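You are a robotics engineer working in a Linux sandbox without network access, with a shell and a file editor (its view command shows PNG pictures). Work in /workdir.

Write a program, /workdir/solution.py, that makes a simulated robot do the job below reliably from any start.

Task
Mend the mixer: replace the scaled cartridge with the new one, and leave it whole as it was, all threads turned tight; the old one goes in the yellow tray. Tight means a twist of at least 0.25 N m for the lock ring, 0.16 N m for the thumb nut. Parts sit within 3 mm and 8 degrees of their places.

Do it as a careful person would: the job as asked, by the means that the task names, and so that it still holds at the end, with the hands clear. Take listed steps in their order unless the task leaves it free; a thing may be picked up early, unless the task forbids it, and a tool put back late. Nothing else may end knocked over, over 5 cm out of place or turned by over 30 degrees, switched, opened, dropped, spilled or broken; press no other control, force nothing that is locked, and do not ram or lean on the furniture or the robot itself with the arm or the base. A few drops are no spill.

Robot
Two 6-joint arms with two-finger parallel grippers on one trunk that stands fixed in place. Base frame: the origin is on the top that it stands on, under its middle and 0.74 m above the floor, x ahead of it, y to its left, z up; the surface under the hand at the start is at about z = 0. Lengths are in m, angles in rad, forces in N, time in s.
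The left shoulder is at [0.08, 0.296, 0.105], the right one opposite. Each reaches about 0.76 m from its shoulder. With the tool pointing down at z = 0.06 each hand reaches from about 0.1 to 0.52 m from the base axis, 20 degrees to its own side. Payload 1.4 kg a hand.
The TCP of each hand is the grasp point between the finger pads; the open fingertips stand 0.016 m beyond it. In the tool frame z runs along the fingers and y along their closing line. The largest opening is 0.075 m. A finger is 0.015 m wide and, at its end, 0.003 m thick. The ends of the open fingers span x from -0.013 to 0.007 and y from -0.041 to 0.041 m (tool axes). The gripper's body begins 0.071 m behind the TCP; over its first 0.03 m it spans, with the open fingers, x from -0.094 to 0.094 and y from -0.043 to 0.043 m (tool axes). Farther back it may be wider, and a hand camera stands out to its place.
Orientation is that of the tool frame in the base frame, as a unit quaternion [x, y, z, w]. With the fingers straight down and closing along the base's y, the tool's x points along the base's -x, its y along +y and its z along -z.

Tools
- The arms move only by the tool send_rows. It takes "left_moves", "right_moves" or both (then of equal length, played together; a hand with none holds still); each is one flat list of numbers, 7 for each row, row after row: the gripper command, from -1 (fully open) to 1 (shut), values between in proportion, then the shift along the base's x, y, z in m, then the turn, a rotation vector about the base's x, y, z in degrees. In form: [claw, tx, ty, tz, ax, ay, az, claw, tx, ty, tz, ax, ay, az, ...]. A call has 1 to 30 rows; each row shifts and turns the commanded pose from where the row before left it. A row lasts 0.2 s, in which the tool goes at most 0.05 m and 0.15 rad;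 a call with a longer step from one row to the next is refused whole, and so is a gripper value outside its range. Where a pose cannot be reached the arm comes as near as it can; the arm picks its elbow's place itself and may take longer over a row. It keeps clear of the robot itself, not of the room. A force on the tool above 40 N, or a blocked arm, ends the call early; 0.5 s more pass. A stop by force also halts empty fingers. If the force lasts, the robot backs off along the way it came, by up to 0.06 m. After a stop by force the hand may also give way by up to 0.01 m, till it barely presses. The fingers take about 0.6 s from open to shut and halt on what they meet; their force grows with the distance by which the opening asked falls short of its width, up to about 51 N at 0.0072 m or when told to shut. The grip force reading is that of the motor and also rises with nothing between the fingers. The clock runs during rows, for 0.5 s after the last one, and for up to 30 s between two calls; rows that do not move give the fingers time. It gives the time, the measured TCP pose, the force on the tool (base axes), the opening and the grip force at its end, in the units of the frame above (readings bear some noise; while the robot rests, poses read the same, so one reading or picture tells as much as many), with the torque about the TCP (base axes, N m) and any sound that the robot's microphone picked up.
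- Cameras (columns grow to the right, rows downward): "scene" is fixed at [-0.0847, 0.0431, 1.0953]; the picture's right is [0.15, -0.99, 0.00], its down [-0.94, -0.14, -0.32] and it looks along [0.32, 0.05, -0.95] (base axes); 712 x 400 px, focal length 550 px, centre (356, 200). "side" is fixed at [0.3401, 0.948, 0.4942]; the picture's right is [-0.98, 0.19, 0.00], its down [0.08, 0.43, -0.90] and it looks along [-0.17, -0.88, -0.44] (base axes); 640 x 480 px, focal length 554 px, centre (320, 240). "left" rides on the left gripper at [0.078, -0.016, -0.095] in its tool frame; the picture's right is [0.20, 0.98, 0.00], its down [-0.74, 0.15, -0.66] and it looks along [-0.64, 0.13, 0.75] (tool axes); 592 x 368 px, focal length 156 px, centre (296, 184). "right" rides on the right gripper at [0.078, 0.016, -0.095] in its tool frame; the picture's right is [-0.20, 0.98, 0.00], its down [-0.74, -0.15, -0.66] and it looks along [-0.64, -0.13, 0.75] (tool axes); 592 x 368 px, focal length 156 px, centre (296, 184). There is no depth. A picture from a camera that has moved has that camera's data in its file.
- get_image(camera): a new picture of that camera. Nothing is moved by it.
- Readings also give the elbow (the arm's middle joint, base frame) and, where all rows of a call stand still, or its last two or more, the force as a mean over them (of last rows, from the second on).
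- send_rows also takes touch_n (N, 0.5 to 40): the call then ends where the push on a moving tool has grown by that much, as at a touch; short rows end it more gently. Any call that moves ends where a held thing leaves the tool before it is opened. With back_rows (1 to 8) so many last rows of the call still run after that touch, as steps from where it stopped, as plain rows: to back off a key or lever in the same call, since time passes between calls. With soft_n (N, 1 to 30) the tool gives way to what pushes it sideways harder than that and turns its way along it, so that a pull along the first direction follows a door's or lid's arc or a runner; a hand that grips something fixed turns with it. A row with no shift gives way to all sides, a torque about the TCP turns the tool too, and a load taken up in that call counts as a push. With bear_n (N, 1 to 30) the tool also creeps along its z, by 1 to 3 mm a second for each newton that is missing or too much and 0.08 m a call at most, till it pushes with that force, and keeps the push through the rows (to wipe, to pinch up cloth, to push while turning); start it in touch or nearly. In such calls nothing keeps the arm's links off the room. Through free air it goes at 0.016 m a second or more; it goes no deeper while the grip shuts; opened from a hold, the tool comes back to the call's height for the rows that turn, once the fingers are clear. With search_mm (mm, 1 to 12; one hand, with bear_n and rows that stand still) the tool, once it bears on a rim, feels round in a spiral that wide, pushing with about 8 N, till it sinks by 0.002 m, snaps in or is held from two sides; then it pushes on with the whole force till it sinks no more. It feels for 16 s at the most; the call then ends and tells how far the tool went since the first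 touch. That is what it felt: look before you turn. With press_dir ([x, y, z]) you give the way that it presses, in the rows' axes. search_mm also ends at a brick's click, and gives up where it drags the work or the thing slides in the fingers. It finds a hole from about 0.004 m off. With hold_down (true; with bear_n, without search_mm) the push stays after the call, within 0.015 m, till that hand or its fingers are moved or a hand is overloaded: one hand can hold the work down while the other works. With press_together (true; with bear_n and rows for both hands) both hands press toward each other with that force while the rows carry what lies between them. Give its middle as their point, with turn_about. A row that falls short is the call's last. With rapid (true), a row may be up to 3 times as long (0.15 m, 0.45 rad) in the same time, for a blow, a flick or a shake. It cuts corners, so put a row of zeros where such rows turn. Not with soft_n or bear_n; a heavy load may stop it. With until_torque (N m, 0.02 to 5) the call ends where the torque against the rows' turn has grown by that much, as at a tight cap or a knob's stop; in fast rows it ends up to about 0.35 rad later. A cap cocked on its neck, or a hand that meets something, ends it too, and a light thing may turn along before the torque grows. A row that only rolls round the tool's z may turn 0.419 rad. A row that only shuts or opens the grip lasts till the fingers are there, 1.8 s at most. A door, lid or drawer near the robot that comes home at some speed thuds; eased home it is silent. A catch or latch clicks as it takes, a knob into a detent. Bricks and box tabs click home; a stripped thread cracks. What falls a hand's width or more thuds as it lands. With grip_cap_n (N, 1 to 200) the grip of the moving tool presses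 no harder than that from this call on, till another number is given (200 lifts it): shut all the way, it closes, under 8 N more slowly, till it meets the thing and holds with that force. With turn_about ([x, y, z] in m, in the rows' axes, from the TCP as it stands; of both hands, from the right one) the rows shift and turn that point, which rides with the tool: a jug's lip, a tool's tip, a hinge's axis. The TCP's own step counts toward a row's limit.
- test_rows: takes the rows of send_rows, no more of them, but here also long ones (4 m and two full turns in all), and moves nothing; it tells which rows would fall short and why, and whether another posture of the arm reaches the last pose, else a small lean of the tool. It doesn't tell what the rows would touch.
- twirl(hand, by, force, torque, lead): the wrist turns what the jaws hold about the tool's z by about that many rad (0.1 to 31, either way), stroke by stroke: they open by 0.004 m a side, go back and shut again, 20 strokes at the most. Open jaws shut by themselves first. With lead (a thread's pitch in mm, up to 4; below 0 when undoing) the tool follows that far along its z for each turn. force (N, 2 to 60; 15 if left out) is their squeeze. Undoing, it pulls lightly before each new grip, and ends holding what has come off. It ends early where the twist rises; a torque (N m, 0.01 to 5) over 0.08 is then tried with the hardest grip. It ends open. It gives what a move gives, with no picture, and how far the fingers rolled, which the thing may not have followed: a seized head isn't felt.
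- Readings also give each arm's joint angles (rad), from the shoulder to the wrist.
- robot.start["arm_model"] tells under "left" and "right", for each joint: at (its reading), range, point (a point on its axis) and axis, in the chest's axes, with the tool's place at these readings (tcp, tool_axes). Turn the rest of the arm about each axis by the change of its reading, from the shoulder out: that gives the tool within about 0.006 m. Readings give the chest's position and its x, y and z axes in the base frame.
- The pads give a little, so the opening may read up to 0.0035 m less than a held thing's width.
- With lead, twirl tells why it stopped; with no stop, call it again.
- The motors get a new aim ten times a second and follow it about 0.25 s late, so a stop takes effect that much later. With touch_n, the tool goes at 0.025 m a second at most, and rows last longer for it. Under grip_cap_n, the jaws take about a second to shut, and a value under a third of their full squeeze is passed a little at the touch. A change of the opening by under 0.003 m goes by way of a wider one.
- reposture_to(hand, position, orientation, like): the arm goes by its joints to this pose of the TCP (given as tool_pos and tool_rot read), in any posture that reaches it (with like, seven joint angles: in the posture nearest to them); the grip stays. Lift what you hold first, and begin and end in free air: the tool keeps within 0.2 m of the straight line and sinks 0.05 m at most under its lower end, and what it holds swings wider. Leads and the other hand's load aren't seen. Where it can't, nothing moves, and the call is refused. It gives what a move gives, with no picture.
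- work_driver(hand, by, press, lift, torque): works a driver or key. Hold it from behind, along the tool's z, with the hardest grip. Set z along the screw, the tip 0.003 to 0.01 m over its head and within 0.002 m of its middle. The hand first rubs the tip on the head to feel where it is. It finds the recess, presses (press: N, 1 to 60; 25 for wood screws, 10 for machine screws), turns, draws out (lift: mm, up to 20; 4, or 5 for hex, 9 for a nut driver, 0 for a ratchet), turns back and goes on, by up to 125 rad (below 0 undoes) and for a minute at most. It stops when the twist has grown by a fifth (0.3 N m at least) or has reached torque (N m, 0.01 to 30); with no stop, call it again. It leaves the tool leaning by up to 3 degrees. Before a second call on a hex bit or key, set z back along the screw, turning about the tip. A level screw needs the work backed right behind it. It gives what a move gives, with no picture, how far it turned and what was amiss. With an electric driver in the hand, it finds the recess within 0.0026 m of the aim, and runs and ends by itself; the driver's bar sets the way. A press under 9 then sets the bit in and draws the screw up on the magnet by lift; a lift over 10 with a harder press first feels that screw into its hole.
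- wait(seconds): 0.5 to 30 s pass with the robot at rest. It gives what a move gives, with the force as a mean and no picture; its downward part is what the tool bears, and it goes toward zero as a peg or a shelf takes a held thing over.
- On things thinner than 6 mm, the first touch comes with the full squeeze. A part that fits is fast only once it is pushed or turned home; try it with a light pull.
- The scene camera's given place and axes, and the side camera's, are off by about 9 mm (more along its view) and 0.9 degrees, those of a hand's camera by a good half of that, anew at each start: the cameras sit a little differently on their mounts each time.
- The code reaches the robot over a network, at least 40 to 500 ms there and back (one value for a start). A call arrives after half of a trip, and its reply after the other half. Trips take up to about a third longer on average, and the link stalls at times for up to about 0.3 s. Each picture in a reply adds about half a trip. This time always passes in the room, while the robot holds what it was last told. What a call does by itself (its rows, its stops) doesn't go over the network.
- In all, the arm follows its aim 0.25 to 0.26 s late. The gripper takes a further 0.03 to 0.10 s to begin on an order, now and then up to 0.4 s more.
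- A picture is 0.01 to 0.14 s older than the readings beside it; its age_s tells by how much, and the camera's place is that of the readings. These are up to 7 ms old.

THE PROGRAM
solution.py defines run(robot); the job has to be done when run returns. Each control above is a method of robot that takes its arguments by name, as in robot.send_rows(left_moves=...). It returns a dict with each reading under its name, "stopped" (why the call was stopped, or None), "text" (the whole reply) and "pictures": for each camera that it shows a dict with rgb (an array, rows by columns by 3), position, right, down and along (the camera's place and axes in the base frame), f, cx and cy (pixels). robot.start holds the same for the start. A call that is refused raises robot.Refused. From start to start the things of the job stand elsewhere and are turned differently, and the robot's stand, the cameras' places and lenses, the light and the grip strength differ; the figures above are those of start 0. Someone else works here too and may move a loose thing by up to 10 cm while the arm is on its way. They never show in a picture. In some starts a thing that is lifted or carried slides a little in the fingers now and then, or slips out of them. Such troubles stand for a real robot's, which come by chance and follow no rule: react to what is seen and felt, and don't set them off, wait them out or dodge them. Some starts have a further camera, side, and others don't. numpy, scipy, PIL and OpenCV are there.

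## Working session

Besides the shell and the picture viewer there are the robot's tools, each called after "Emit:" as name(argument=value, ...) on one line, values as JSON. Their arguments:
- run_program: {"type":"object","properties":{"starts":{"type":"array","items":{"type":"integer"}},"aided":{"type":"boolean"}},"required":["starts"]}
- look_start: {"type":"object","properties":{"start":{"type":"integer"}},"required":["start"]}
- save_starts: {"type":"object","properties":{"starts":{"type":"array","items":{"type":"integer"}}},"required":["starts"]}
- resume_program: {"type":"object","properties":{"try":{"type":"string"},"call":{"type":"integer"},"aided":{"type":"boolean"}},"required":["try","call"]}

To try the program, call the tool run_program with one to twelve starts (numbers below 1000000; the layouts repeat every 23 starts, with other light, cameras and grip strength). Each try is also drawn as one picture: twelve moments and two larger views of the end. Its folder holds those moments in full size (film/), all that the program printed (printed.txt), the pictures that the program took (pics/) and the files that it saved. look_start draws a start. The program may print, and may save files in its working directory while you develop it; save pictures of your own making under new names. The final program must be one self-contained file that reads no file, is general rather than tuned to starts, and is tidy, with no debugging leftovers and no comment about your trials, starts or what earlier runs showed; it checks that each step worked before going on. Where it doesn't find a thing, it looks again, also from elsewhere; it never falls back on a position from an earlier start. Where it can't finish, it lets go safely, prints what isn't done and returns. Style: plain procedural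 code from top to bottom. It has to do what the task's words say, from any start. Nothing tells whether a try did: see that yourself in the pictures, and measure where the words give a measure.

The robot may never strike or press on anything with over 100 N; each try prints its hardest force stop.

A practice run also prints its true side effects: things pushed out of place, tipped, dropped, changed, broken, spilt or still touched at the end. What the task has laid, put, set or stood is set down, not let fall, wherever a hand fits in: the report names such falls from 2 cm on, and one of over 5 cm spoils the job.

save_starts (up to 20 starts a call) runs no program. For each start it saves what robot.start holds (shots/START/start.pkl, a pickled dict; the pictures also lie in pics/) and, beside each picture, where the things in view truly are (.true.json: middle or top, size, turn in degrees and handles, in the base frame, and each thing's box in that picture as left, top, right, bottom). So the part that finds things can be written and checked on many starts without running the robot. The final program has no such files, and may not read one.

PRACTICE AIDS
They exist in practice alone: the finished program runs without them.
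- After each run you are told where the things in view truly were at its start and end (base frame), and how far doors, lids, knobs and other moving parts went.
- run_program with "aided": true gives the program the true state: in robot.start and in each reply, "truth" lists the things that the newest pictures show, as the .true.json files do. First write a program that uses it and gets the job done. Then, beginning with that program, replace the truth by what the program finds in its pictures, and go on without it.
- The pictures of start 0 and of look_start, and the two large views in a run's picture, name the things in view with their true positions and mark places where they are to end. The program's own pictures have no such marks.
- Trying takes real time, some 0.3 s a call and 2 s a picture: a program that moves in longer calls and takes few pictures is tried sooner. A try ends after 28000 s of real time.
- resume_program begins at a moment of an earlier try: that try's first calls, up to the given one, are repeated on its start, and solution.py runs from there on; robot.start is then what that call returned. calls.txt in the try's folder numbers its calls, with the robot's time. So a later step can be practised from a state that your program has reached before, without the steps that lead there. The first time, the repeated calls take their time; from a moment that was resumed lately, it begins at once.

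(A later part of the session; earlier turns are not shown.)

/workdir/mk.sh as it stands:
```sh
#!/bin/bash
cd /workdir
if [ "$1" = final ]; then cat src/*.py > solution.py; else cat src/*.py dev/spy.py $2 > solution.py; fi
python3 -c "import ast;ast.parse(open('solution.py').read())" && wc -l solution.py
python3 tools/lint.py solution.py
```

```bash
cd /workdir && cat dev/spy.py && cat dev/x3.py && ./mk.sh dev
```

```text
# ---- development logger
import copy, functools, pickle, traceback, time as _time
_LOG, _T, _DEPTH = [], {}, [0]
_NAMES = {"old cartridge": "scaled cartridge", "handle": "mixer handle"}
_CENTRE = {"old cartridge": [-.00135, 0, .043], "new cartridge": [-.00135, 0, .043], "lock ring": [0, 0, .008], "limit collar": [0, 0, .0045],
           "cover dome": [0, 0, .0165], "handle": [-.032, 0, .01], "thumb nut": [0, 0, .008]}
_mm = lambda v: str(np.round(np.array(v, float) * 1000, 1).tolist()).replace(" ", "")
_idx = lambda part: [f is part.form for f in part.forms].index(True)


def _state():
    s = {k: v for k, v in vars(now).items() if k not in ("robot", "reading", "heard", "fitted", "held")}
    s["fitted"] = [p.name for p in now.fitted]
    s["held"] = now.held and dict(vars(now.held), part=now.held.part.name)
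    return copy.deepcopy((s, {p.name: (_idx(p), p.place) for p in PARTS}))


def _restore(state):
    s, parts = copy.deepcopy(state)
    by = {p.name: p for p in PARTS}
    for name, (k, place) in parts.items(): by[name].form, by[name].place = by[name].forms[k], place
    s["fitted"] = [by[n] for n in s["fitted"]]
    s["held"] = s["held"] and SimpleNamespace(**dict(s["held"], part=by[s["held"]["part"]]))
    vars(now).update(s)


class _Spy:
    def __init__(self, robot):
        self._r, self.start, self.Refused, self.n = robot, robot.start, robot.Refused, 0
        for t in robot.start.get("truth", []): _T[t["name"]] = t

    def __getattr__(self, name):
        def call(**kw):
            before = _state()
            stack = [f.name for f in traceback.extract_stack()[:-1] if f.name in globals() and not f.name.startswith("_")]
            try: r = getattr(self._r, name)(**kw)
            except self.Refused as e:
                _say("REFUSED", name, stack[-4:], e); raise
            self.n += 1
            d = {k: v for k, v in r.items() if k != "pictures"}
            d.update(n=self.n, call=name, kw=kw, before=before, stack=stack)
            for cam, p in r.get("pictures", {}).items():
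                d["picture"] = {**p, "rgb": cv2.imencode(".png", np.asarray(p["rgb"]))[1].tobytes()}
            _LOG.append(d)
            for t in r.get("truth", []): _T[t["name"]] = dict(t, n=self.n)
            extra = [l for l in r["text"].split("\n") if l and not l.startswith(("t:", "left_", "right_", "chest", "left joints", "right joints"))]
            if name == "send_rows" and (extra or r["stopped"]) or r.get("stopped"): _say("!!", stack[-4:], r["stopped"], str(extra)[:300])
            return r
        return call


def _say(*a):
    with open("trace.txt", "a") as f:
        print("%4d %s" % (getattr(getattr(now, "robot", None), "n", 0), " " * _DEPTH[0]), *a, file=f)


def _true(part):
    return _T.get(_NAMES.get(part.name, part.name))


def _middle(part, form):
    axes = turn([0, form.tilt, 0])
    whole = np.vstack(part.forms[0].solid if form.tilt == 0 or part not in (OLD, NEW) else [BARREL] + NECK + SPINDLE)
    return axes @ _CENTRE[part.name] - UP * (whole @ axes.T)[:, 2].min()


def _err(part, position, axes, form=None):
    t = _true(part)
    if not t: return "-"
    form = form or part.form
    c = position + axes @ _middle(part, form)
    m = _T.get("_m")
    if m is not None and apart(c, mixer()[0]) < .05: c = c - mixer()[0] + m
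    return "true-est %s yaw %.0f tilt %s age %d" % (_mm((t["centre"] - c) @ spin(heading(hand()[1]))), np.degrees(wrap(deg(t["yaw"] + 90) - heading(axes))) * form.keyed, t["tilt"], now.robot.n - t.get("n", 0))


def _held():
    return ("HELD " + _err(now.held.part, *held_pose())) if now.held else ""


def _wrap(name, after=None, enter=False):
    f = globals()[name]

    @functools.wraps(f)
    def _g(*a, **k):
        if enter:
            _say(name, getattr(a[0], "name", "") if a else "", "t=%.0f" % now.reading["t"] if hasattr(now, "reading") else ""); _DEPTH[0] += 1
        try: r = f(*a, **k)
        except Stuck as e:
            if not hasattr(e, "said"): e.said = True; _say("RAISE", type(e).__name__, e)
            raise
        finally: _DEPTH[0] -= enter
        if after: _say(name, after(r, *a))
        return r
    globals()[name] = _g


def _rel():
    return _mm((hand()[0] - mixer()[0]) @ spin(heading(hand()[1])))


def _fit(r):
    if not r: return "none"
    part = next(p for p in PARTS if any(f is r.form for f in p.forms))
    return "%s/%.0f n=%d share %.2f score %.2f x %s size %.3f %s" % (part.name, np.degrees(r.form.tilt), r.count, r.share, r.score, _mm(r.x[:3]), r.x[4], _err(part, *resting(r.form, r.x[:3], r.x[3]), r.form))


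def _where(part):
    t = _true(part)
    return "%s %s yaw %s tilt %s age %d" % (part.name, t["centre"], t["yaw"], t["tilt"], now.robot.n - t.get("n", 0)) if t else ""


_F = {}
_fo = fit_outline
def fit_outline(*a):
    _F["f"] = _fo(*a); return _F["f"]
for _n in ("remove", "put_on", "park", "discard", "pick_up", "lower_into_place", "screw_down", "find_mixer", "find_slot", "recover", "stand_up", "tip_upright", "straighten", "withdraw"):
    if _n in globals(): _wrap(_n, enter=True)
_wrap("calibrate_camera", lambda r: "%s %s share %.2f" % (r, _mm(now.mount), _F["f"].share))
_wrap("locate", lambda r, *a: "%s%d %.2f hand %s play %s %s" % ("" if r else "FAILED ", _F["f"].count, _F["f"].share, _rel(), np.round(now.estimate[LASTING:] * 1000).astype(int).tolist(), _held()))
_wrap("find_mixer", lambda r: _mm(now.estimate[:LASTING]))
_wrap("search", lambda r, *a: _fit(r) + (" rank %.2f" % r.rank if r else " %s/%.0f" % (a[0].name, np.degrees(a[1].tilt))))
_wrap("track", lambda r, *a: _fit(r))
_wrap("inspect", lambda r, *a: _fit(r))
_wrap("feel_table", lambda r, fit, *a: "z %.1f lowest %.1f %s" % (1000 * fit.x[2], 1000 * (np.vstack(fingers(opening())) @ hand()[1].T + hand()[0])[:, 2].min(), _fit(fit)))
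_wrap("hold", lambda r, *a: "%s %s" % (_mm(now.held.position), _held()))
_wrap("bearing", lambda r, *a: "%.0f blue %.2f true %s" % (np.degrees(r[0]), r[1], [float(np.degrees(wrap(deg(_T[k]["yaw"] + 90))).round()) for k in ("new cartridge", "mixer handle") if k in _T]))
_wrap("choose_grip", lambda r, part: "%s roll %.0f" % (np.degrees(r).round(), np.degrees(wrap(heading(part.place[1]) + r[0] - azimuth_of(part.place[0])))))
_wrap("close_on", lambda r, part, *a: "%s w %.4f f %.0f hand %s" % (r, opening(), now.reading["left_gripper_force"], _rel() if apart(hand()[0], mixer()[0]) < .05 else _mm(hand()[0])))
_wrap("press_down", lambda r, *a: "%s z %.1f F %s %s" % (r, 1000 * held_pose()[0][2] if now.held else 1000 * hand()[0][2], now.reading["left_ft_force"], _held()))
_wrap("comes_off", lambda r: "%s %s" % (r, _where(_T["_last"]) if "_last" in _T else ""))
_wrap("is_seated", lambda r, part: "%s %s" % (r, _where(part)))
_wrap("let_go", lambda r, *a: _where(_T["_last"]) if "_last" in _T else "")
_wrap("free_spot", lambda r, *a: _mm(r))
_wrap("see_tray", lambda r: "%s true %s" % (r and _mm(now.tray[0]), _T.get("scrap tray", {}).get("centre")))
_wrap("screw_down", lambda r, part: "Tz %s" % [d["left_ft_torque"][2] for d in _LOG if d["stack"][-3:-1] == ["screw_down", "follow"] and d["before"][0]["fitted"][-1] == part.name])
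_persist = persist
def persist(step, part):
    _T["_last"] = part; return _persist(step, part)
_run = run
def run(robot):
    spy = _Spy(robot)
    if "thumb nut" in _T: _T["_m"] = at_height(_T["thumb nut"]["centre"], 0).round(2)
    t0 = _time.time()
    try: _run(spy)
    except Exception: print(traceback.format_exc()[-900:])
    finally:
        _say("end t=%.0f real %.0f cpu %.0f est %s" % (now.reading["t"], _time.time() - t0, _time.process_time(), _mm(now.estimate[:LASTING])))
        pickle.dump(dict(start={k: v for k, v in robot.start.items() if k != "pictures"}, log=_LOG, end=_state()), open("log.pkl", "wb"))


# ---- experiment: forced slip-outs
import random as _random
_X = dict(left=None, done=set(), step=None)
_P = .6
_hold0 = hold
def hold(part, *a):
    _hold0(part, *a)
    _X["left"] = None
    if _X["step"] not in _X["done"]:
        _X["done"].add(_X["step"])
        if _X["rng"].random() < _P and _X["step"][0] != "straighten":
            _X["left"] = _X["rng"].randint(5, 26)
_persist0 = persist
def persist(step, part):
    _X["step"] = step.__name__, part.name
    return _persist0(step, part)
_send0 = send
def send(rows, **options):
    if _X["left"] is not None and now.held:
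        if _X["left"] < len(rows) - 1:
            k, _X["left"] = _X["left"], None
            claw = 1 - 2 * min(opening() + .009, .075) / .075
            rest = (list(rows[k:k + 2]) + [[0] * 7] * 2)[:3]
            _say("FORCED DROP", now.held.part.name, "row", k)
            print("FORCED", now.robot.n, now.held.part.name, end=" ")
            _send0(list(rows[:k]) + [[claw] + list(r[1:]) for r in rest[:2]] + [[claw] + [0] * 6] + [[1] + [0] * 6] * 3)
            now.aim = now.q
            _say("   at", _rel(), _mm(hand()[0]), opening())
            return False
        _X["left"] -= len(rows) - 1
    return _send0(rows, **options)
_run0 = run
def run(robot):
    _X["rng"] = _random.Random(int(1e6 * sum(robot.start["left_tool_pos"])) + _SEED)
    _run0(robot)
_SEED = 1
1633 solution.py
undefined: [] unused: []
call unused locals {'cam'}
```

Emit:
run_program(starts=[5,7,10,13,15,16,17,18,19,21,22], aided=true)

```text
start 5: the program ran to its end; ended at 1357 s after 719 calls; force stops 0; side effects: none; picture: runs/030_start5/film.png
truly, at the start (base frame, m): new cartridge middle [0.153, 0.063, 0.043], turned 59.0 degrees; mixer handle middle [0.258, 0.15, 0.136], turned -90.0 degrees; cover dome middle [0.29, 0.15, 0.109], turned -90.0 degrees; thumb nut middle [0.29, 0.15, 0.154], turned -90.0 degrees; yellow tray top [0.283, -0.192, 0.004], turned -70.0 degrees; leaflet middle [0.577, 0.334, 0.133], turned -78.0 degrees; scrap tray middle [0.283, -0.192, 0.013], turned -70.0 degrees
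truly, at the end (base frame, m): new cartridge middle [0.289, 0.15, 0.113], turned -93.0 degrees; mixer handle middle [0.259, 0.151, 0.136], turned -92.0 degrees; cover dome middle [0.29, 0.15, 0.109], turned -86.0 degrees; thumb nut middle [0.29, 0.15, 0.154], turned -24.0 degrees; scaled cartridge middle [0.285, -0.188, 0.047], turned -122.0 degrees; yellow tray top [0.283, -0.192, 0.004], turned -70.0 degrees; scrap tray middle [0.283, -0.192, 0.013], turned -70.0 degrees
The mixer is mended.

start 7: the program ran to its end; ended at 1493 s after 757 calls; force stops 0; side effects: none; picture: runs/030_start7/film.png
truly, at the start (base frame, m): new cartridge middle [0.191, 0.152, 0.043], turned -133.0 degrees; mixer handle middle [0.258, 0.2, 0.136], turned -90.0 degrees; cover dome middle [0.29, 0.2, 0.109], turned -90.0 degrees; thumb nut middle [0.29, 0.2, 0.154], turned -90.0 degrees; yellow tray top [0.194, -0.118, 0.004], turned -104.0 degrees; leaflet middle [0.57, 0.496, 0.133], turned -104.0 degrees; scrap tray middle [0.194, -0.118, 0.013], turned -104.0 degrees
truly, at the end (base frame, m): new cartridge middle [0.288, 0.2, 0.113], turned -90.0 degrees; mixer handle middle [0.258, 0.2, 0.136], turned -90.0 degrees; cover dome middle [0.29, 0.2, 0.109], turned -78.0 degrees; thumb nut middle [0.29, 0.2, 0.154], turned -26.0 degrees; scaled cartridge middle [0.197, -0.119, 0.047], turned -139.0 degrees; yellow tray top [0.194, -0.118, 0.004], turned -104.0 degrees; scrap tray middle [0.194, -0.118, 0.013], turned -104.0 degrees; leaflet middle [0.57, 0.496, 0.133], turned -104.0 degrees
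The mixer is mended.

start 10: the program ran to its end; ended at 1466 s after 760 calls; force stops 0; side effects: none; picture: runs/030_start10/film.png
truly, at the start (base frame, m): new cartridge middle [0.154, 0.024, 0.043], turned -135.0 degrees; mixer handle middle [0.258, 0.2, 0.136], turned -90.0 degrees; cover dome middle [0.29, 0.2, 0.109], turned -90.0 degrees; thumb nut middle [0.29, 0.2, 0.154], turned -90.0 degrees; yellow tray top [0.307, -0.107, 0.004], turned -69.0 degrees; leaflet middle [0.604, 0.383, 0.133], turned -88.0 degrees; scrap tray middle [0.307, -0.107, 0.013], turned -69.0 degrees
truly, at the end (base frame, m): new cartridge middle [0.288, 0.2, 0.113], turned -91.0 degrees; mixer handle middle [0.258, 0.201, 0.136], turned -91.0 degrees; cover dome middle [0.29, 0.2, 0.109], turned -94.0 degrees; thumb nut middle [0.29, 0.2, 0.154], turned -21.0 degrees; scaled cartridge middle [0.31, -0.105, 0.047], turned -170.0 degrees; yellow tray top [0.307, -0.107, 0.004], turned -69.0 degrees; scrap tray middle [0.307, -0.107, 0.013], turned -69.0 degrees
Mishap: the old cartridge slid in the fingers.
The mixer is mended.

start 13: the program ran to its end; ended at 1447 s after 733 calls; force stops 0; side effects: none; picture: runs/030_start13/film.png
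truly, at the start (base frame, m): new cartridge middle [0.224, 0.08, 0.043], turned -60.0 degrees; mixer handle middle [0.308, 0.15, 0.136], turned -90.0 degrees; cover dome middle [0.34, 0.15, 0.109], turned -90.0 degrees; thumb nut middle [0.34, 0.15, 0.154], turned -90.0 degrees; yellow tray top [0.233, -0.097, 0.004], turned -88.0 degrees; scrap tray middle [0.233, -0.097, 0.013], turned -88.0 degrees; leaflet middle [0.495, 0.545, 0.133], turned -92.0 degrees
truly, at the end (base frame, m): new cartridge middle [0.339, 0.15, 0.113], turned -90.0 degrees; mixer handle middle [0.309, 0.15, 0.136], turned -90.0 degrees; cover dome middle [0.34, 0.15, 0.109], turned -94.0 degrees; thumb nut middle [0.34, 0.15, 0.154], turned -19.0 degrees; scaled cartridge middle [0.235, -0.098, 0.047], turned -128.0 degrees; yellow tray top [0.233, -0.097, 0.004], turned -88.0 degrees; leaflet middle [0.495, 0.545, 0.133], turned -92.0 degrees; scrap tray middle [0.233, -0.097, 0.013], turned -88.0 degrees
The mixer is mended.

start 15: the program ran to its end; ended at 1284 s after 724 calls; force stops 0; side effects: none; picture: runs/030_start15/film.png
truly, at the start (base frame, m): new cartridge middle [0.192, 0.104, 0.043], turned 73.0 degrees; mixer handle middle [0.308, 0.15, 0.136], turned -90.0 degrees; cover dome middle [0.34, 0.15, 0.109], turned -90.0 degrees; thumb nut middle [0.34, 0.15, 0.154], turned -90.0 degrees; yellow tray top [0.336, -0.122, 0.004], turned -89.0 degrees; scrap tray middle [0.336, -0.122, 0.013], turned -89.0 degrees; leaflet middle [0.656, 0.384, 0.133], turned -94.0 degrees
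truly, at the end (base frame, m): new cartridge middle [0.338, 0.15, 0.113], turned -89.0 degrees; mixer handle middle [0.308, 0.15, 0.136], turned -89.0 degrees; cover dome middle [0.34, 0.15, 0.109], turned -93.0 degrees; thumb nut middle [0.34, 0.15, 0.154], turned -18.0 degrees; scaled cartridge middle [0.34, -0.117, 0.047], turned -117.0 degrees; yellow tray top [0.336, -0.122, 0.004], turned -89.0 degrees; scrap tray middle [0.336, -0.122, 0.013], turned -89.0 degrees
The mixer is mended.

start 16: the program ran to its end; ended at 1371 s after 715 calls; force stops 0; side effects: none; picture: runs/030_start16/film.png
truly, at the start (base frame, m): new cartridge middle [0.225, 0.051, 0.043], turned 17.0 degrees; mixer handle middle [0.308, 0.15, 0.136], turned -90.0 degrees; cover dome middle [0.34, 0.15, 0.109], turned -90.0 degrees; thumb nut middle [0.34, 0.15, 0.154], turned -90.0 degrees; yellow tray top [0.245, -0.128, 0.004], turned 111.0 degrees; scrap tray middle [0.245, -0.128, 0.013], turned 111.0 degrees; leaflet middle [0.652, 0.427, 0.133], turned -90.0 degrees
truly, at the end (base frame, m): new cartridge middle [0.338, 0.15, 0.113], turned -87.0 degrees; mixer handle middle [0.308, 0.149, 0.136], turned -88.0 degrees; cover dome middle [0.34, 0.15, 0.109], turned -96.0 degrees; thumb nut middle [0.34, 0.15, 0.154], turned -16.0 degrees; scaled cartridge middle [0.243, -0.124, 0.047], turned -129.0 degrees; scrap tray middle [0.245, -0.128, 0.013], turned 111.0 degrees
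The mixer is mended.

start 17: the program ran to its end; ended at 1362 s after 737 calls; force stops 0; side effects: none; picture: runs/030_start17/film.png
truly, at the start (base frame, m): new cartridge middle [0.244, 0.122, 0.043], turned -11.0 degrees; mixer handle middle [0.308, 0.15, 0.136], turned -90.0 degrees; cover dome middle [0.34, 0.15, 0.109], turned -90.0 degrees; thumb nut middle [0.34, 0.15, 0.154], turned -90.0 degrees; yellow tray top [0.29, -0.178, 0.004], turned -92.0 degrees; scrap tray middle [0.29, -0.178, 0.013], turned -92.0 degrees; leaflet middle [0.631, 0.365, 0.133], turned -86.0 degrees
truly, at the end (base frame, m): new cartridge middle [0.338, 0.15, 0.113], turned -87.0 degrees; mixer handle middle [0.308, 0.149, 0.136], turned -88.0 degrees; cover dome middle [0.34, 0.15, 0.109], turned -86.0 degrees; thumb nut middle [0.34, 0.15, 0.154], turned -22.0 degrees; scaled cartridge middle [0.294, -0.173, 0.047], turned -125.0 degrees; yellow tray top [0.29, -0.178, 0.004], turned -92.0 degrees; scrap tray middle [0.29, -0.178, 0.013], turned -92.0 degrees
The mixer is mended.

start 18: the program ran to its end; ended at 1202 s after 699 calls; force stops 0; side effects: none; picture: runs/030_start18/film.png
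truly, at the start (base frame, m): new cartridge middle [0.229, 0.058, 0.043], turned 152.0 degrees; mixer handle middle [0.308, 0.15, 0.136], turned -90.0 degrees; cover dome middle [0.34, 0.15, 0.109], turned -90.0 degrees; thumb nut middle [0.34, 0.15, 0.154], turned -90.0 degrees; yellow tray top [0.338, -0.129, 0.004], turned -96.0 degrees; scrap tray middle [0.338, -0.129, 0.013], turned -96.0 degrees; leaflet middle [0.608, 0.369, 0.133], turned -106.0 degrees
truly, at the end (base frame, m): new cartridge middle [0.338, 0.149, 0.113], turned -89.0 degrees; mixer handle middle [0.308, 0.149, 0.136], turned -89.0 degrees; cover dome middle [0.34, 0.15, 0.109], turned -93.0 degrees; thumb nut middle [0.34, 0.15, 0.154], turned -17.0 degrees; scaled cartridge middle [0.342, -0.13, 0.047], turned -118.0 degrees; yellow tray top [0.338, -0.129, 0.004], turned -96.0 degrees; scrap tray middle [0.338, -0.129, 0.013], turned -96.0 degrees
The mixer is mended.

start 19: the program ran to its end; ended at 1524 s after 796 calls; force stops 0; side effects: none; picture: runs/030_start19/film.png
truly, at the start (base frame, m): new cartridge middle [0.188, -0.01, 0.043], turned 117.0 degrees; mixer handle middle [0.308, 0.15, 0.136], turned -90.0 degrees; cover dome middle [0.34, 0.15, 0.109], turned -90.0 degrees; thumb nut middle [0.34, 0.15, 0.154], turned -90.0 degrees; yellow tray top [0.26, -0.167, 0.004], turned -58.0 degrees; scrap tray middle [0.26, -0.167, 0.013], turned -58.0 degrees; leaflet middle [0.607, 0.407, 0.133], turned -79.0 degrees
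truly, at the end (base frame, m): new cartridge middle [0.338, 0.15, 0.113], turned -93.0 degrees; mixer handle middle [0.308, 0.15, 0.136], turned -90.0 degrees; cover dome middle [0.34, 0.15, 0.109], turned -93.0 degrees; thumb nut middle [0.34, 0.15, 0.154], turned -22.0 degrees; scaled cartridge middle [0.257, -0.165, 0.047], turned -129.0 degrees; yellow tray top [0.26, -0.167, 0.004], turned -58.0 degrees; scrap tray middle [0.26, -0.167, 0.013], turned -58.0 degrees
The mixer is mended.

start 21: the program ran to its end; ended at 1430 s after 699 calls; force stops 0; side effects: none; picture: runs/030_start21/film.png
truly, at the start (base frame, m): new cartridge middle [0.2, -0.112, 0.043], turned -21.0 degrees; mixer handle middle [0.208, 0.1, 0.136], turned -90.0 degrees; cover dome middle [0.24, 0.1, 0.109], turned -90.0 degrees; thumb nut middle [0.24, 0.1, 0.154], turned -90.0 degrees; yellow tray top [0.367, -0.223, 0.004], turned -64.0 degrees; scrap tray middle [0.367, -0.223, 0.013], turned -64.0 degrees; leaflet middle [0.448, 0.475, 0.133], turned -88.0 degrees
truly, at the end (base frame, m): new cartridge middle [0.239, 0.1, 0.113], turned -86.0 degrees; mixer handle middle [0.209, 0.099, 0.136], turned -88.0 degrees; cover dome middle [0.24, 0.1, 0.109], turned -93.0 degrees; thumb nut middle [0.24, 0.1, 0.154], turned -18.0 degrees; scaled cartridge middle [0.363, -0.212, 0.047], turned -101.0 degrees; yellow tray top [0.367, -0.223, 0.004], turned -64.0 degrees; leaflet middle [0.448, 0.475, 0.133], turned -88.0 degrees; scrap tray middle [0.367, -0.223, 0.013], turned -64.0 degrees
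The mixer is mended.

start 22: the program ran to its end; ended at 1587 s after 871 calls; force stops 0; side effects: none; picture: runs/030_start22/film.png
truly, at the start (base frame, m): new cartridge middle [0.234, -0.081, 0.043], turned -74.0 degrees; mixer handle middle [0.208, 0.1, 0.136], turned -90.0 degrees; cover dome middle [0.24, 0.1, 0.109], turned -90.0 degrees; thumb nut middle [0.24, 0.1, 0.154], turned -90.0 degrees; yellow tray top [0.361, -0.145, 0.004], turned -54.0 degrees; leaflet middle [0.408, 0.455, 0.133], turned -84.0 degrees; scrap tray middle [0.361, -0.145, 0.013], turned -54.0 degrees
truly, at the end (base frame, m): new cartridge middle [0.239, 0.1, 0.113], turned -92.0 degrees; mixer handle middle [0.209, 0.101, 0.136], turned -92.0 degrees; cover dome middle [0.24, 0.1, 0.109], turned -93.0 degrees; thumb nut middle [0.24, 0.1, 0.154], turned -23.0 degrees; scaled cartridge middle [0.364, -0.142, 0.047], turned -95.0 degrees; yellow tray top [0.361, -0.145, 0.004], turned -54.0 degrees; leaflet middle [0.408, 0.455, 0.133], turned -84.0 degrees; scrap tray middle [0.361, -0.145, 0.013], turned -54.0 degrees
Mishap: the lock ring does not go into its place.
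The mixer is mended.
```

```bash
cd /workdir && cp -r src src_v30; for d in runs/030_*; do echo $d $(grep "Tz" $d/trace.txt | sed -E 's/.*, ([-0-9.]+), ([-0-9.]+), ([-0-9.]+)\]/\1 \2 \3/' | tr '\n' '|'); done; grep -n "put_on lock ring" runs/030_start22/trace.txt; awk '/put_on lock ring/{f=1} f{print}' runs/030_start22/trace.txt | cut -c1-210 | head -120
```

```text
runs/030_start10 0.48 0.4 0.62|0.35 0.36 0.43|
runs/030_start13 0.36 0.35 0.62|0.32 0.34 0.44|
runs/030_start15 0.4 0.39 0.63|0.37 0.39 0.41|
runs/030_start16 0.26 0.51 0.61|0.28 0.36 0.41|
runs/030_start17 0.39 0.33 0.6|0.36 0.39 0.44|
runs/030_start18 0.34 0.39 0.64|0.28 0.33 0.42|
runs/030_start19 0.37 0.54 0.64|0.36 0.39 0.43|
runs/030_start21 0.43 0.37 0.63|0.36 0.39 0.45|
runs/030_start22 0.42 0.28 0.65|0.38 0.32 0.39|
runs/030_start5 0.51 0.54 0.65|0.39 0.4 0.45|
runs/030_start7 0.39 0.41 0.65|0.36 0.39 0.43|
141: 329  put_on lock ring t=623
228: 500  put_on lock ring t=911
 329  put_on lock ring t=623
 329   pick_up lock ring t=623
 333    search lock ring/0 n=46 share 0.79 score 1.29 x [251.7,482.5,-4.7] size -0.020 true-est [-7.2,0.6,4.7] yaw 0 tilt 0 age 0 rank 1.70
 333    choose_grip [40. 13.] roll -4
 336    search lock ring/0 n=90 share 0.97 score 1.47 x [251.0,479.7,-1.9] size -0.004 true-est [-5.0,1.9,1.9] yaw 0 tilt 0 age 0 rank 1.93
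 338    track lock ring/0 n=88 share 0.96 score 1.46 x [251.2,479.5,-1.5] size -0.005 true-est [-4.4,-3.2,1.5] yaw 0 tilt 0 age 0
 340    track lock ring/0 n=46 share 0.50 score 1.00 x [250.4,480.1,-0.9] size -0.011 true-est [-1.3,4.7,0.9] yaw 0 tilt 0 age 0
 340    inspect lock ring/0 n=46 share 0.50 score 1.00 x [250.4,480.1,-0.9] size -0.011 true-est [-1.3,4.7,0.9] yaw 0 tilt 0 age 0
 340    choose_grip [40. 13.] roll -3
 342    track lock ring/0 n=90 share 0.96 score 1.46 x [250.7,478.5,-0.8] size -0.012 true-est [-3.9,2.7,0.8] yaw 0 tilt 0 age 0
 346    press_down True z 1.0 F [-1.9, 1.3, 8.9] 
 347    feel_table z -0.9 lowest 0.6 lock ring/0 n=90 share 0.96 score 1.46 x [250.8,478.5,-0.9] size -0.011 true-est [-4.0,2.7,0.9] yaw 0 tilt 0 age 0
 350    track lock ring/0 n=100 share 1.00 score 1.50 x [250.5,478.1,-0.8] size -0.011 true-est [-3.5,2.8,0.8] yaw 0 tilt 0 age 0
 351    close_on True w 0.0464 f 59 hand [250.7,478.0,5.7]
 351    hold [1.6,0.0,6.3] HELD true-est [-4.1,2.3,0.8] yaw 0 tilt 0 age 0
 352   lower_into_place lock ring t=660
 355    locate 134 1.00 hand [1.3,2.3,188.9] play [-4, 0, 1, 2, 1, 0] HELD true-est [-0.3,0.6,-0.3] yaw 0 tilt 8 age 0
 357    locate 135 0.99 hand [0.9,0.6,178.0] play [-4, 2, 3, 4, 1, -1] HELD true-est [0.4,0.9,-0.5] yaw 0 tilt 6 age 0
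 360    locate 134 0.97 hand [1.1,-2.5,127.0] play [-3, 0, 0, 0, 1, 0] HELD true-est [0.2,0.5,-0.5] yaw 0 tilt 1 age 0
 362    locate 136 0.98 hand [0.8,-0.1,125.2] play [-5, 0, 1, 2, 1, 1] HELD true-est [0.8,0.4,-0.7] yaw 0 tilt 0 age 0
 365    press_down True z 104.0 F [5.3, -3.3, 5.9] HELD true-est [0.7,-0.3,0.0] yaw 0 tilt 1 age 0
 366    press_down True z 103.1 F [2.8, -1.7, 11.7] HELD true-est [0.5,0.1,-0.1] yaw 0 tilt 2 age 0
 370    comes_off True lock ring [0.24, 0.1, 0.119] yaw 144.0 tilt 2 age 0
 370    is_seated False lock ring [0.24, 0.1, 0.119] yaw 144.0 tilt 2 age 0
 373    locate 142 0.97 hand [-4.2,0.6,123.5] play [-2, -1, 0, 1, -1, 1] HELD true-est [0.5,0.7,0.1] yaw 0 tilt 3 age 0
 375    locate 143 0.97 hand [-3.5,1.7,124.4] play [2, 0, 1, 1, 0, -2] HELD true-est [0.3,0.5,0.2] yaw 0 tilt 3 age 0
 377    locate 142 0.96 hand [-2.9,-0.6,124.8] play [1, 0, 0, -1, 1, -2] HELD true-est [0.3,0.0,-0.3] yaw 0 tilt 2 age 0
 381    press_down True z 104.7 F [0.9, -4.7, 5.6] HELD true-est [-0.8,1.0,0.3] yaw 0 tilt 2 age 0
 382    press_down True z 104.5 F [0.7, -3.3, 8.6] HELD true-est [-0.7,1.0,0.5] yaw 0 tilt 2 age 0
 386    comes_off True lock ring [0.239, 0.101, 0.12] yaw 144.0 tilt 3 age 0
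 386    is_seated False lock ring [0.239, 0.101, 0.12] yaw 144.0 tilt 3 age 0
 389    locate 136 0.98 hand [0.3,1.1,124.8] play [-1, 0, 0, 1, -2, 2] HELD true-est [-0.5,0.3,-0.2] yaw 0 tilt 3 age 0
 391    locate 135 0.98 hand [1.5,-1.0,125.1] play [1, 0, 0, -1, 0, -1] HELD true-est [0.3,-0.1,-0.5] yaw 0 tilt 2 age 0
 393    locate 139 0.98 hand [0.7,-0.4,124.7] play [2, 1, 1, 1, 0, -2] HELD true-est [0.9,0.7,-0.2] yaw 0 tilt 3 age 0
 397    press_down True z 103.1 F [1.9, -3.1, 5.8] HELD true-est [0.8,-0.2,-0.1] yaw 0 tilt 2 age 0
 398    press_down True z 102.5 F [1.2, -2.7, 10.9] HELD true-est [0.2,-0.0,0.5] yaw 0 tilt 3 age 0
 402    comes_off True lock ring [0.239, 0.1, 0.119] yaw 144.0 tilt 3 age 0
 402    is_seated False lock ring [0.239, 0.1, 0.119] yaw 144.0 tilt 3 age 0
 405    locate 139 0.97 hand [0.4,3.0,124.5] play [0, 0, 0, 1, -2, 1] HELD true-est [-0.3,0.6,-0.0] yaw 0 tilt 3 age 0
 407    locate 138 0.97 hand [0.2,3.1,124.6] play [-3, 0, 0, -1, 0, 0] HELD true-est [-0.1,0.5,-0.1] yaw 0 tilt 3 age 0
 409    locate 138 0.97 hand [0.6,2.5,125.0] play [-4, 0, 0, 1, 2, -1] HELD true-est [0.4,0.6,-0.5] yaw 0 tilt 3 age 0
 413    press_down True z 104.6 F [4.3, -1.7, 7.2] HELD true-est [0.6,0.2,0.4] yaw 0 tilt 3 age 0
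 416    press_down True z 98.6 F [2.0, -2.8, 11.6] HELD true-est [-0.1,0.0,0.4] yaw 0 tilt 3 age 0
 420    comes_off True lock ring [0.239, 0.101, 0.119] yaw 144.0 tilt 3 age 0
 420    is_seated False lock ring [0.239, 0.101, 0.119] yaw 144.0 tilt 3 age 0
 423    locate 144 0.98 hand [-2.4,-0.4,124.8] play [1, 0, 0, 1, -1, 0] HELD true-est [0.3,0.6,-0.3] yaw 0 tilt 4 age 0
 425    locate 141 0.97 hand [-1.6,-0.7,124.9] play [1, 0, 1, 0, -1, 0] HELD true-est [0.4,0.4,-0.4] yaw 0 tilt 3 age 0
 427    locate 139 0.97 hand [-0.7,-1.6,124.8] play [2, 0, 0, 0, 0, -1] HELD true-est [-0.2,-0.1,-0.2] yaw 0 tilt 3 age 0
 431    press_down True z 105.0 F [1.2, -4.5, 6.3] HELD true-est [0.2,0.6,-0.0] yaw 0 tilt 3 age 0
 432    press_down True z 104.9 F [0.8, -3.7, 10.2] HELD true-est [0.4,0.5,0.1] yaw 0 tilt 3 age 0
 436    comes_off True lock ring [0.239, 0.097, 0.12] yaw 144.0 tilt 2 age 0
 436    is_seated False lock ring [0.239, 0.097, 0.12] yaw 144.0 tilt 2 age 0
 439    locate 144 0.97 hand [-3.2,2.2,123.9] play [-4, 0, 0, -1, -1, 2] HELD true-est [-0.0,0.0,-0.4] yaw 0 tilt 3 age 0
 441    locate 143 0.97 hand [-3.2,1.7,124.2] play [-4, 0, 0, 0, 1, 0] HELD true-est [0.0,0.5,-0.6] yaw 0 tilt 3 age 0
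 443    locate 145 0.97 hand [-3.3,1.4,124.4] play [-4, 0, 0, 0, 1, 0] HELD true-est [0.2,0.8,0.2] yaw 0 tilt 3 age 0
 447    press_down True z 105.2 F [2.9, -2.2, 7.1] HELD true-est [0.3,0.9,-0.2] yaw 0 tilt 3 age 0
 448    press_down True z 105.1 F [4.0, -1.1, 9.9] HELD true-est [0.6,0.8,-0.1] yaw 0 tilt 3 age 0
 452    comes_off True lock ring [0.238, 0.099, 0.123] yaw 144.0 tilt 3 age 0
 452    is_seated False lock ring [0.238, 0.099, 0.123] yaw 144.0 tilt 3 age 0
 455    locate 136 0.96 hand [0.6,0.4,124.2] play [0, 0, 0, 0, -2, 2] HELD true-est [0.1,0.4,0.3] yaw 0 tilt 3 age 0
 457    locate 137 0.97 hand [2.0,0.5,124.4] play [1, 0, 0, 1, 0, 0] HELD true-est [0.1,0.7,0.1] yaw 0 tilt 3 age 0
 459    locate 137 0.97 hand [2.6,0.5,124.5] play [1, 0, 0, 1, -1, 0] HELD true-est [0.3,0.2,0.1] yaw 0 tilt 3 age 0
 463    press_down True z 103.2 F [2.6, -5.0, 5.8] HELD true-est [0.7,0.5,-0.2] yaw 0 tilt 3 age 0
 464    press_down True z 102.9 F [0.4, -2.9, 10.7] HELD true-est [0.7,0.7,0.1] yaw 0 tilt 3 age 0
 468    comes_off True lock ring [0.239, 0.101, 0.118] yaw 144.0 tilt 3 age 0
 468    is_seated False lock ring [0.239, 0.101, 0.118] yaw 144.0 tilt 3 age 0
 469    RAISE Mishap the lock ring does not go into its place
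 469  recover lock ring t=848
 471   park  t=851
 481    free_spot [237.3,490.3,0.0]
 486    press_down True z -2.3 F [-2.5, -0.9, 8.0] HELD true-est [-2.5,3.0,3.3] yaw 0 tilt 2 age 0
 489    let_go lock ring [0.233, 0.491, 0.008] yaw -42.0 tilt 0 age 0
 489   stand_up lock ring t=883
 493    search lock ring/0 n=53 share 0.91 score 1.16 x [239.7,497.3,-7.0] size -0.030 true-est [-9.2,0.6,7.0] yaw 0 tilt 0 age 0 rank 1.80
 493    search lock ring/180 n=53 share 0.91 score 0.81 x [239.5,497.1,-7.6] size -0.033 true-est [-8.9,0.6,7.6] yaw 0 tilt 0 age 0 rank 1.83
 493    search lock ring/90 n=21 share 0.40 score 0.40 x [236.4,491.6,-8.3] size -0.036 true-est [3.3,7.3,-7.6] yaw 140 tilt 0 age 0 rank 1.06
 493    choose_grip [ 50. -24.] roll 2
 496    search lock ring/0 n=79 share 0.92 score 1.42 x [236.4,494.4,-3.2] size -0.008 true-est [-4.8,0.3,3.2] yaw 0 tilt 0 age 0 rank 1.86
 496    search lock ring/180 n=79 share 0.92 score 0.52 x [236.3,494.3,-4.2] size -0.010 true-est [-4.6,0.4,4.2] yaw 0 tilt 0 age 0 rank 1.89
 496    search lock ring/90 n=25 share 0.33 score 0.33 x [232.5,495.6,-15.1] size -0.040 true-est [-0.1,4.1,-0.8] yaw 111 tilt 0 age 0 rank 1.02
 498    track lock ring/0 n=74 share 0.88 score 1.38 x [236.7,493.3,-1.1] size -0.017 true-est [-3.3,-2.9,1.1] yaw 0 tilt 0 age 0
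 498    track lock ring/180 n=74 share 0.88 score 0.48 x [236.7,493.3,-2.3] size -0.018 true-est [-3.2,-2.8,2.3] yaw 0 tilt 0 age 0
 498    track lock ring/90 n=19 share 0.26 score 0.26 x [232.4,493.1,-11.7] size -0.058 true-est [-3.9,4.4,-4.2] yaw 111 tilt 0 age 0
 500    track lock ring/0 n=46 share 0.55 score 1.05 x [236.9,493.4,-1.0] size -0.016 true-est [-1.0,4.5,1.0] yaw 0 tilt 0 age 0
 500    track lock ring/180 n=46 share 0.55 score 0.08 x [236.9,493.4,-2.3] size -0.016 true-est [-0.9,4.5,2.3] yaw 0 tilt 0 age 0
 500    track lock ring/90 n=21 share 0.27 score 0.27 x [237.3,493.0,-15.7] size -0.032 true-est [7.5,5.8,-0.2] yaw 111 tilt 0 age 0
 500    inspect lock ring/0 n=46 share 0.55 score 1.05 x [236.9,493.4,-1.0] size -0.016 true-est [-1.0,4.5,1.0] yaw 0 tilt 0 age 0
 500  put_on lock ring t=911
 500   pick_up lock ring t=911
 505    search lock ring/0 n=47 share 0.81 score 1.06 x [240.8,496.9,-7.2] size -0.031 true-est [-9.6,1.8,7.2] yaw 0 tilt 0 age 0 rank 1.71
 505    choose_grip [50. 13.] roll 3
 508    search lock ring/0 n=90 share 0.96 score 1.46 x [237.0,493.7,-2.9] size -0.006 true-est [-4.6,1.3,2.9] yaw 0 tilt 0 age 0 rank 1.91
 510    track lock ring/0 n=86 share 0.92 score 1.42 x [236.9,492.8,-1.7] size -0.012 true-est [-3.5,-2.4,1.7] yaw 0 tilt 0 age 0
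 512    track lock ring/0 n=34 share 0.37 score 0.87 x [237.2,493.4,-1.6] size -0.012 true-est [-0.8,4.7,1.6] yaw 0 tilt 0 age 0
 512    inspect lock ring/0 n=34 share 0.37 score 0.87 x [237.2,493.4,-1.6] size -0.012 true-est [-0.8,4.7,1.6] yaw 0 tilt 0 age 0
 512    choose_grip [50. 13.] roll 3
 514    track lock ring/0 n=90 share 0.96 score 1.46 x [237.1,491.7,-1.9] size -0.012 true-est [-3.2,2.7,1.9] yaw 0 tilt 0 age 0
 518    press_down True z -0.1 F [-1.3, -1.3, 7.9] 
 519    feel_table z -1.9 lowest -0.5 lock ring/0 n=90 share 0.96 score 1.46 x [237.1,491.8,-1.9] size -0.012 true-est [-3.2,2.7,1.9] yaw 0 tilt 0 age 0
 521    track lock ring/0 n=100 share 1.00 score 1.50 x [237.4,492.2,-2.1] size -0.013 true-est [-3.7,2.5,2.1] yaw 0 tilt 0 age 0
 522    close_on True w 0.0459 f 59 hand [236.9,491.5,4.5]
 522    hold [0.7,0.0,6.7] HELD true-est [-3.7,2.6,2.1] yaw -0 tilt 0 age 0
 523   lower_into_place lock ring t=950
 526    locate 132 1.00 hand [1.2,2.3,189.3] play [-4, 0, 1, 2, 2, 0] HELD true-est [-1.2,0.6,0.3] yaw -0 tilt 8 age 0
 528    locate 133 0.99 hand [0.8,0.3,178.2] play [-4, 2, 2, 2, 1, -1] HELD true-est [-1.1,0.4,-0.6] yaw -0 tilt 6 age 0
 531    locate 136 0.98 hand [-0.6,-2.8,127.0] play [-4, 0, 0, 0, 2, -1] HELD true-est [-0.4,0.5,0.6] yaw -0 tilt 1 age 0
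 533    locate 135 0.96 hand [-1.2,-0.1,125.7] play [-2, -1, 0, 2, 1, -1] HELD true-est [-0.5,0.6,-0.1] yaw -0 tilt 1 age 0
 538    press_down True z 97.6 F [3.7, -4.8, 11.3] HELD true-est [-0.6,-0.1,0.4] yaw -0 tilt 0 age 0
 539    press_down True z 97.4 F [3.3, -5.2, 13.2] HELD true-est [-1.1,-0.1,0.6] yaw -0 tilt 0 age 0
 544    comes_off False lock ring [0.24, 0.1, 0.105] yaw 142.0 tilt 0 age 0
 544    is_seated True lock ring [0.24, 0.1, 0.105] yaw 142.0 tilt 0 age 0
 544   screw_down lock ring t=982
 546    locate 144 0.96 hand [-1.8,-0.4,103.3] play [-1, -1, 0, 3, -1, 1] 
 548    close_on True w 0.0472 f 17 hand [-0.9,0.2,103.7]
 554    locate 145 0.96 hand [-1.4,-0.0,102.1] play [-1, 1, 1, 1, -2, 2] 
 556    close_on True w 0.0474 f 18 hand [-0.7,-0.0,102.8]
 562    locate 141 0.96 hand [-0.4,1.0,102.3] play [0, 0, 0, -1, 0, 0] 
 564    close_on True w 0.0470 f 18 hand [-0.6,-0.7,101.6]
 570    locate 143 0.96 hand [-1.0,1.5,101.4] play [0, 0, 0, -1, -1, 1] 
 572    close_on True w 0.0470 f 18 hand [-1.2,-0.8,100.6]
```

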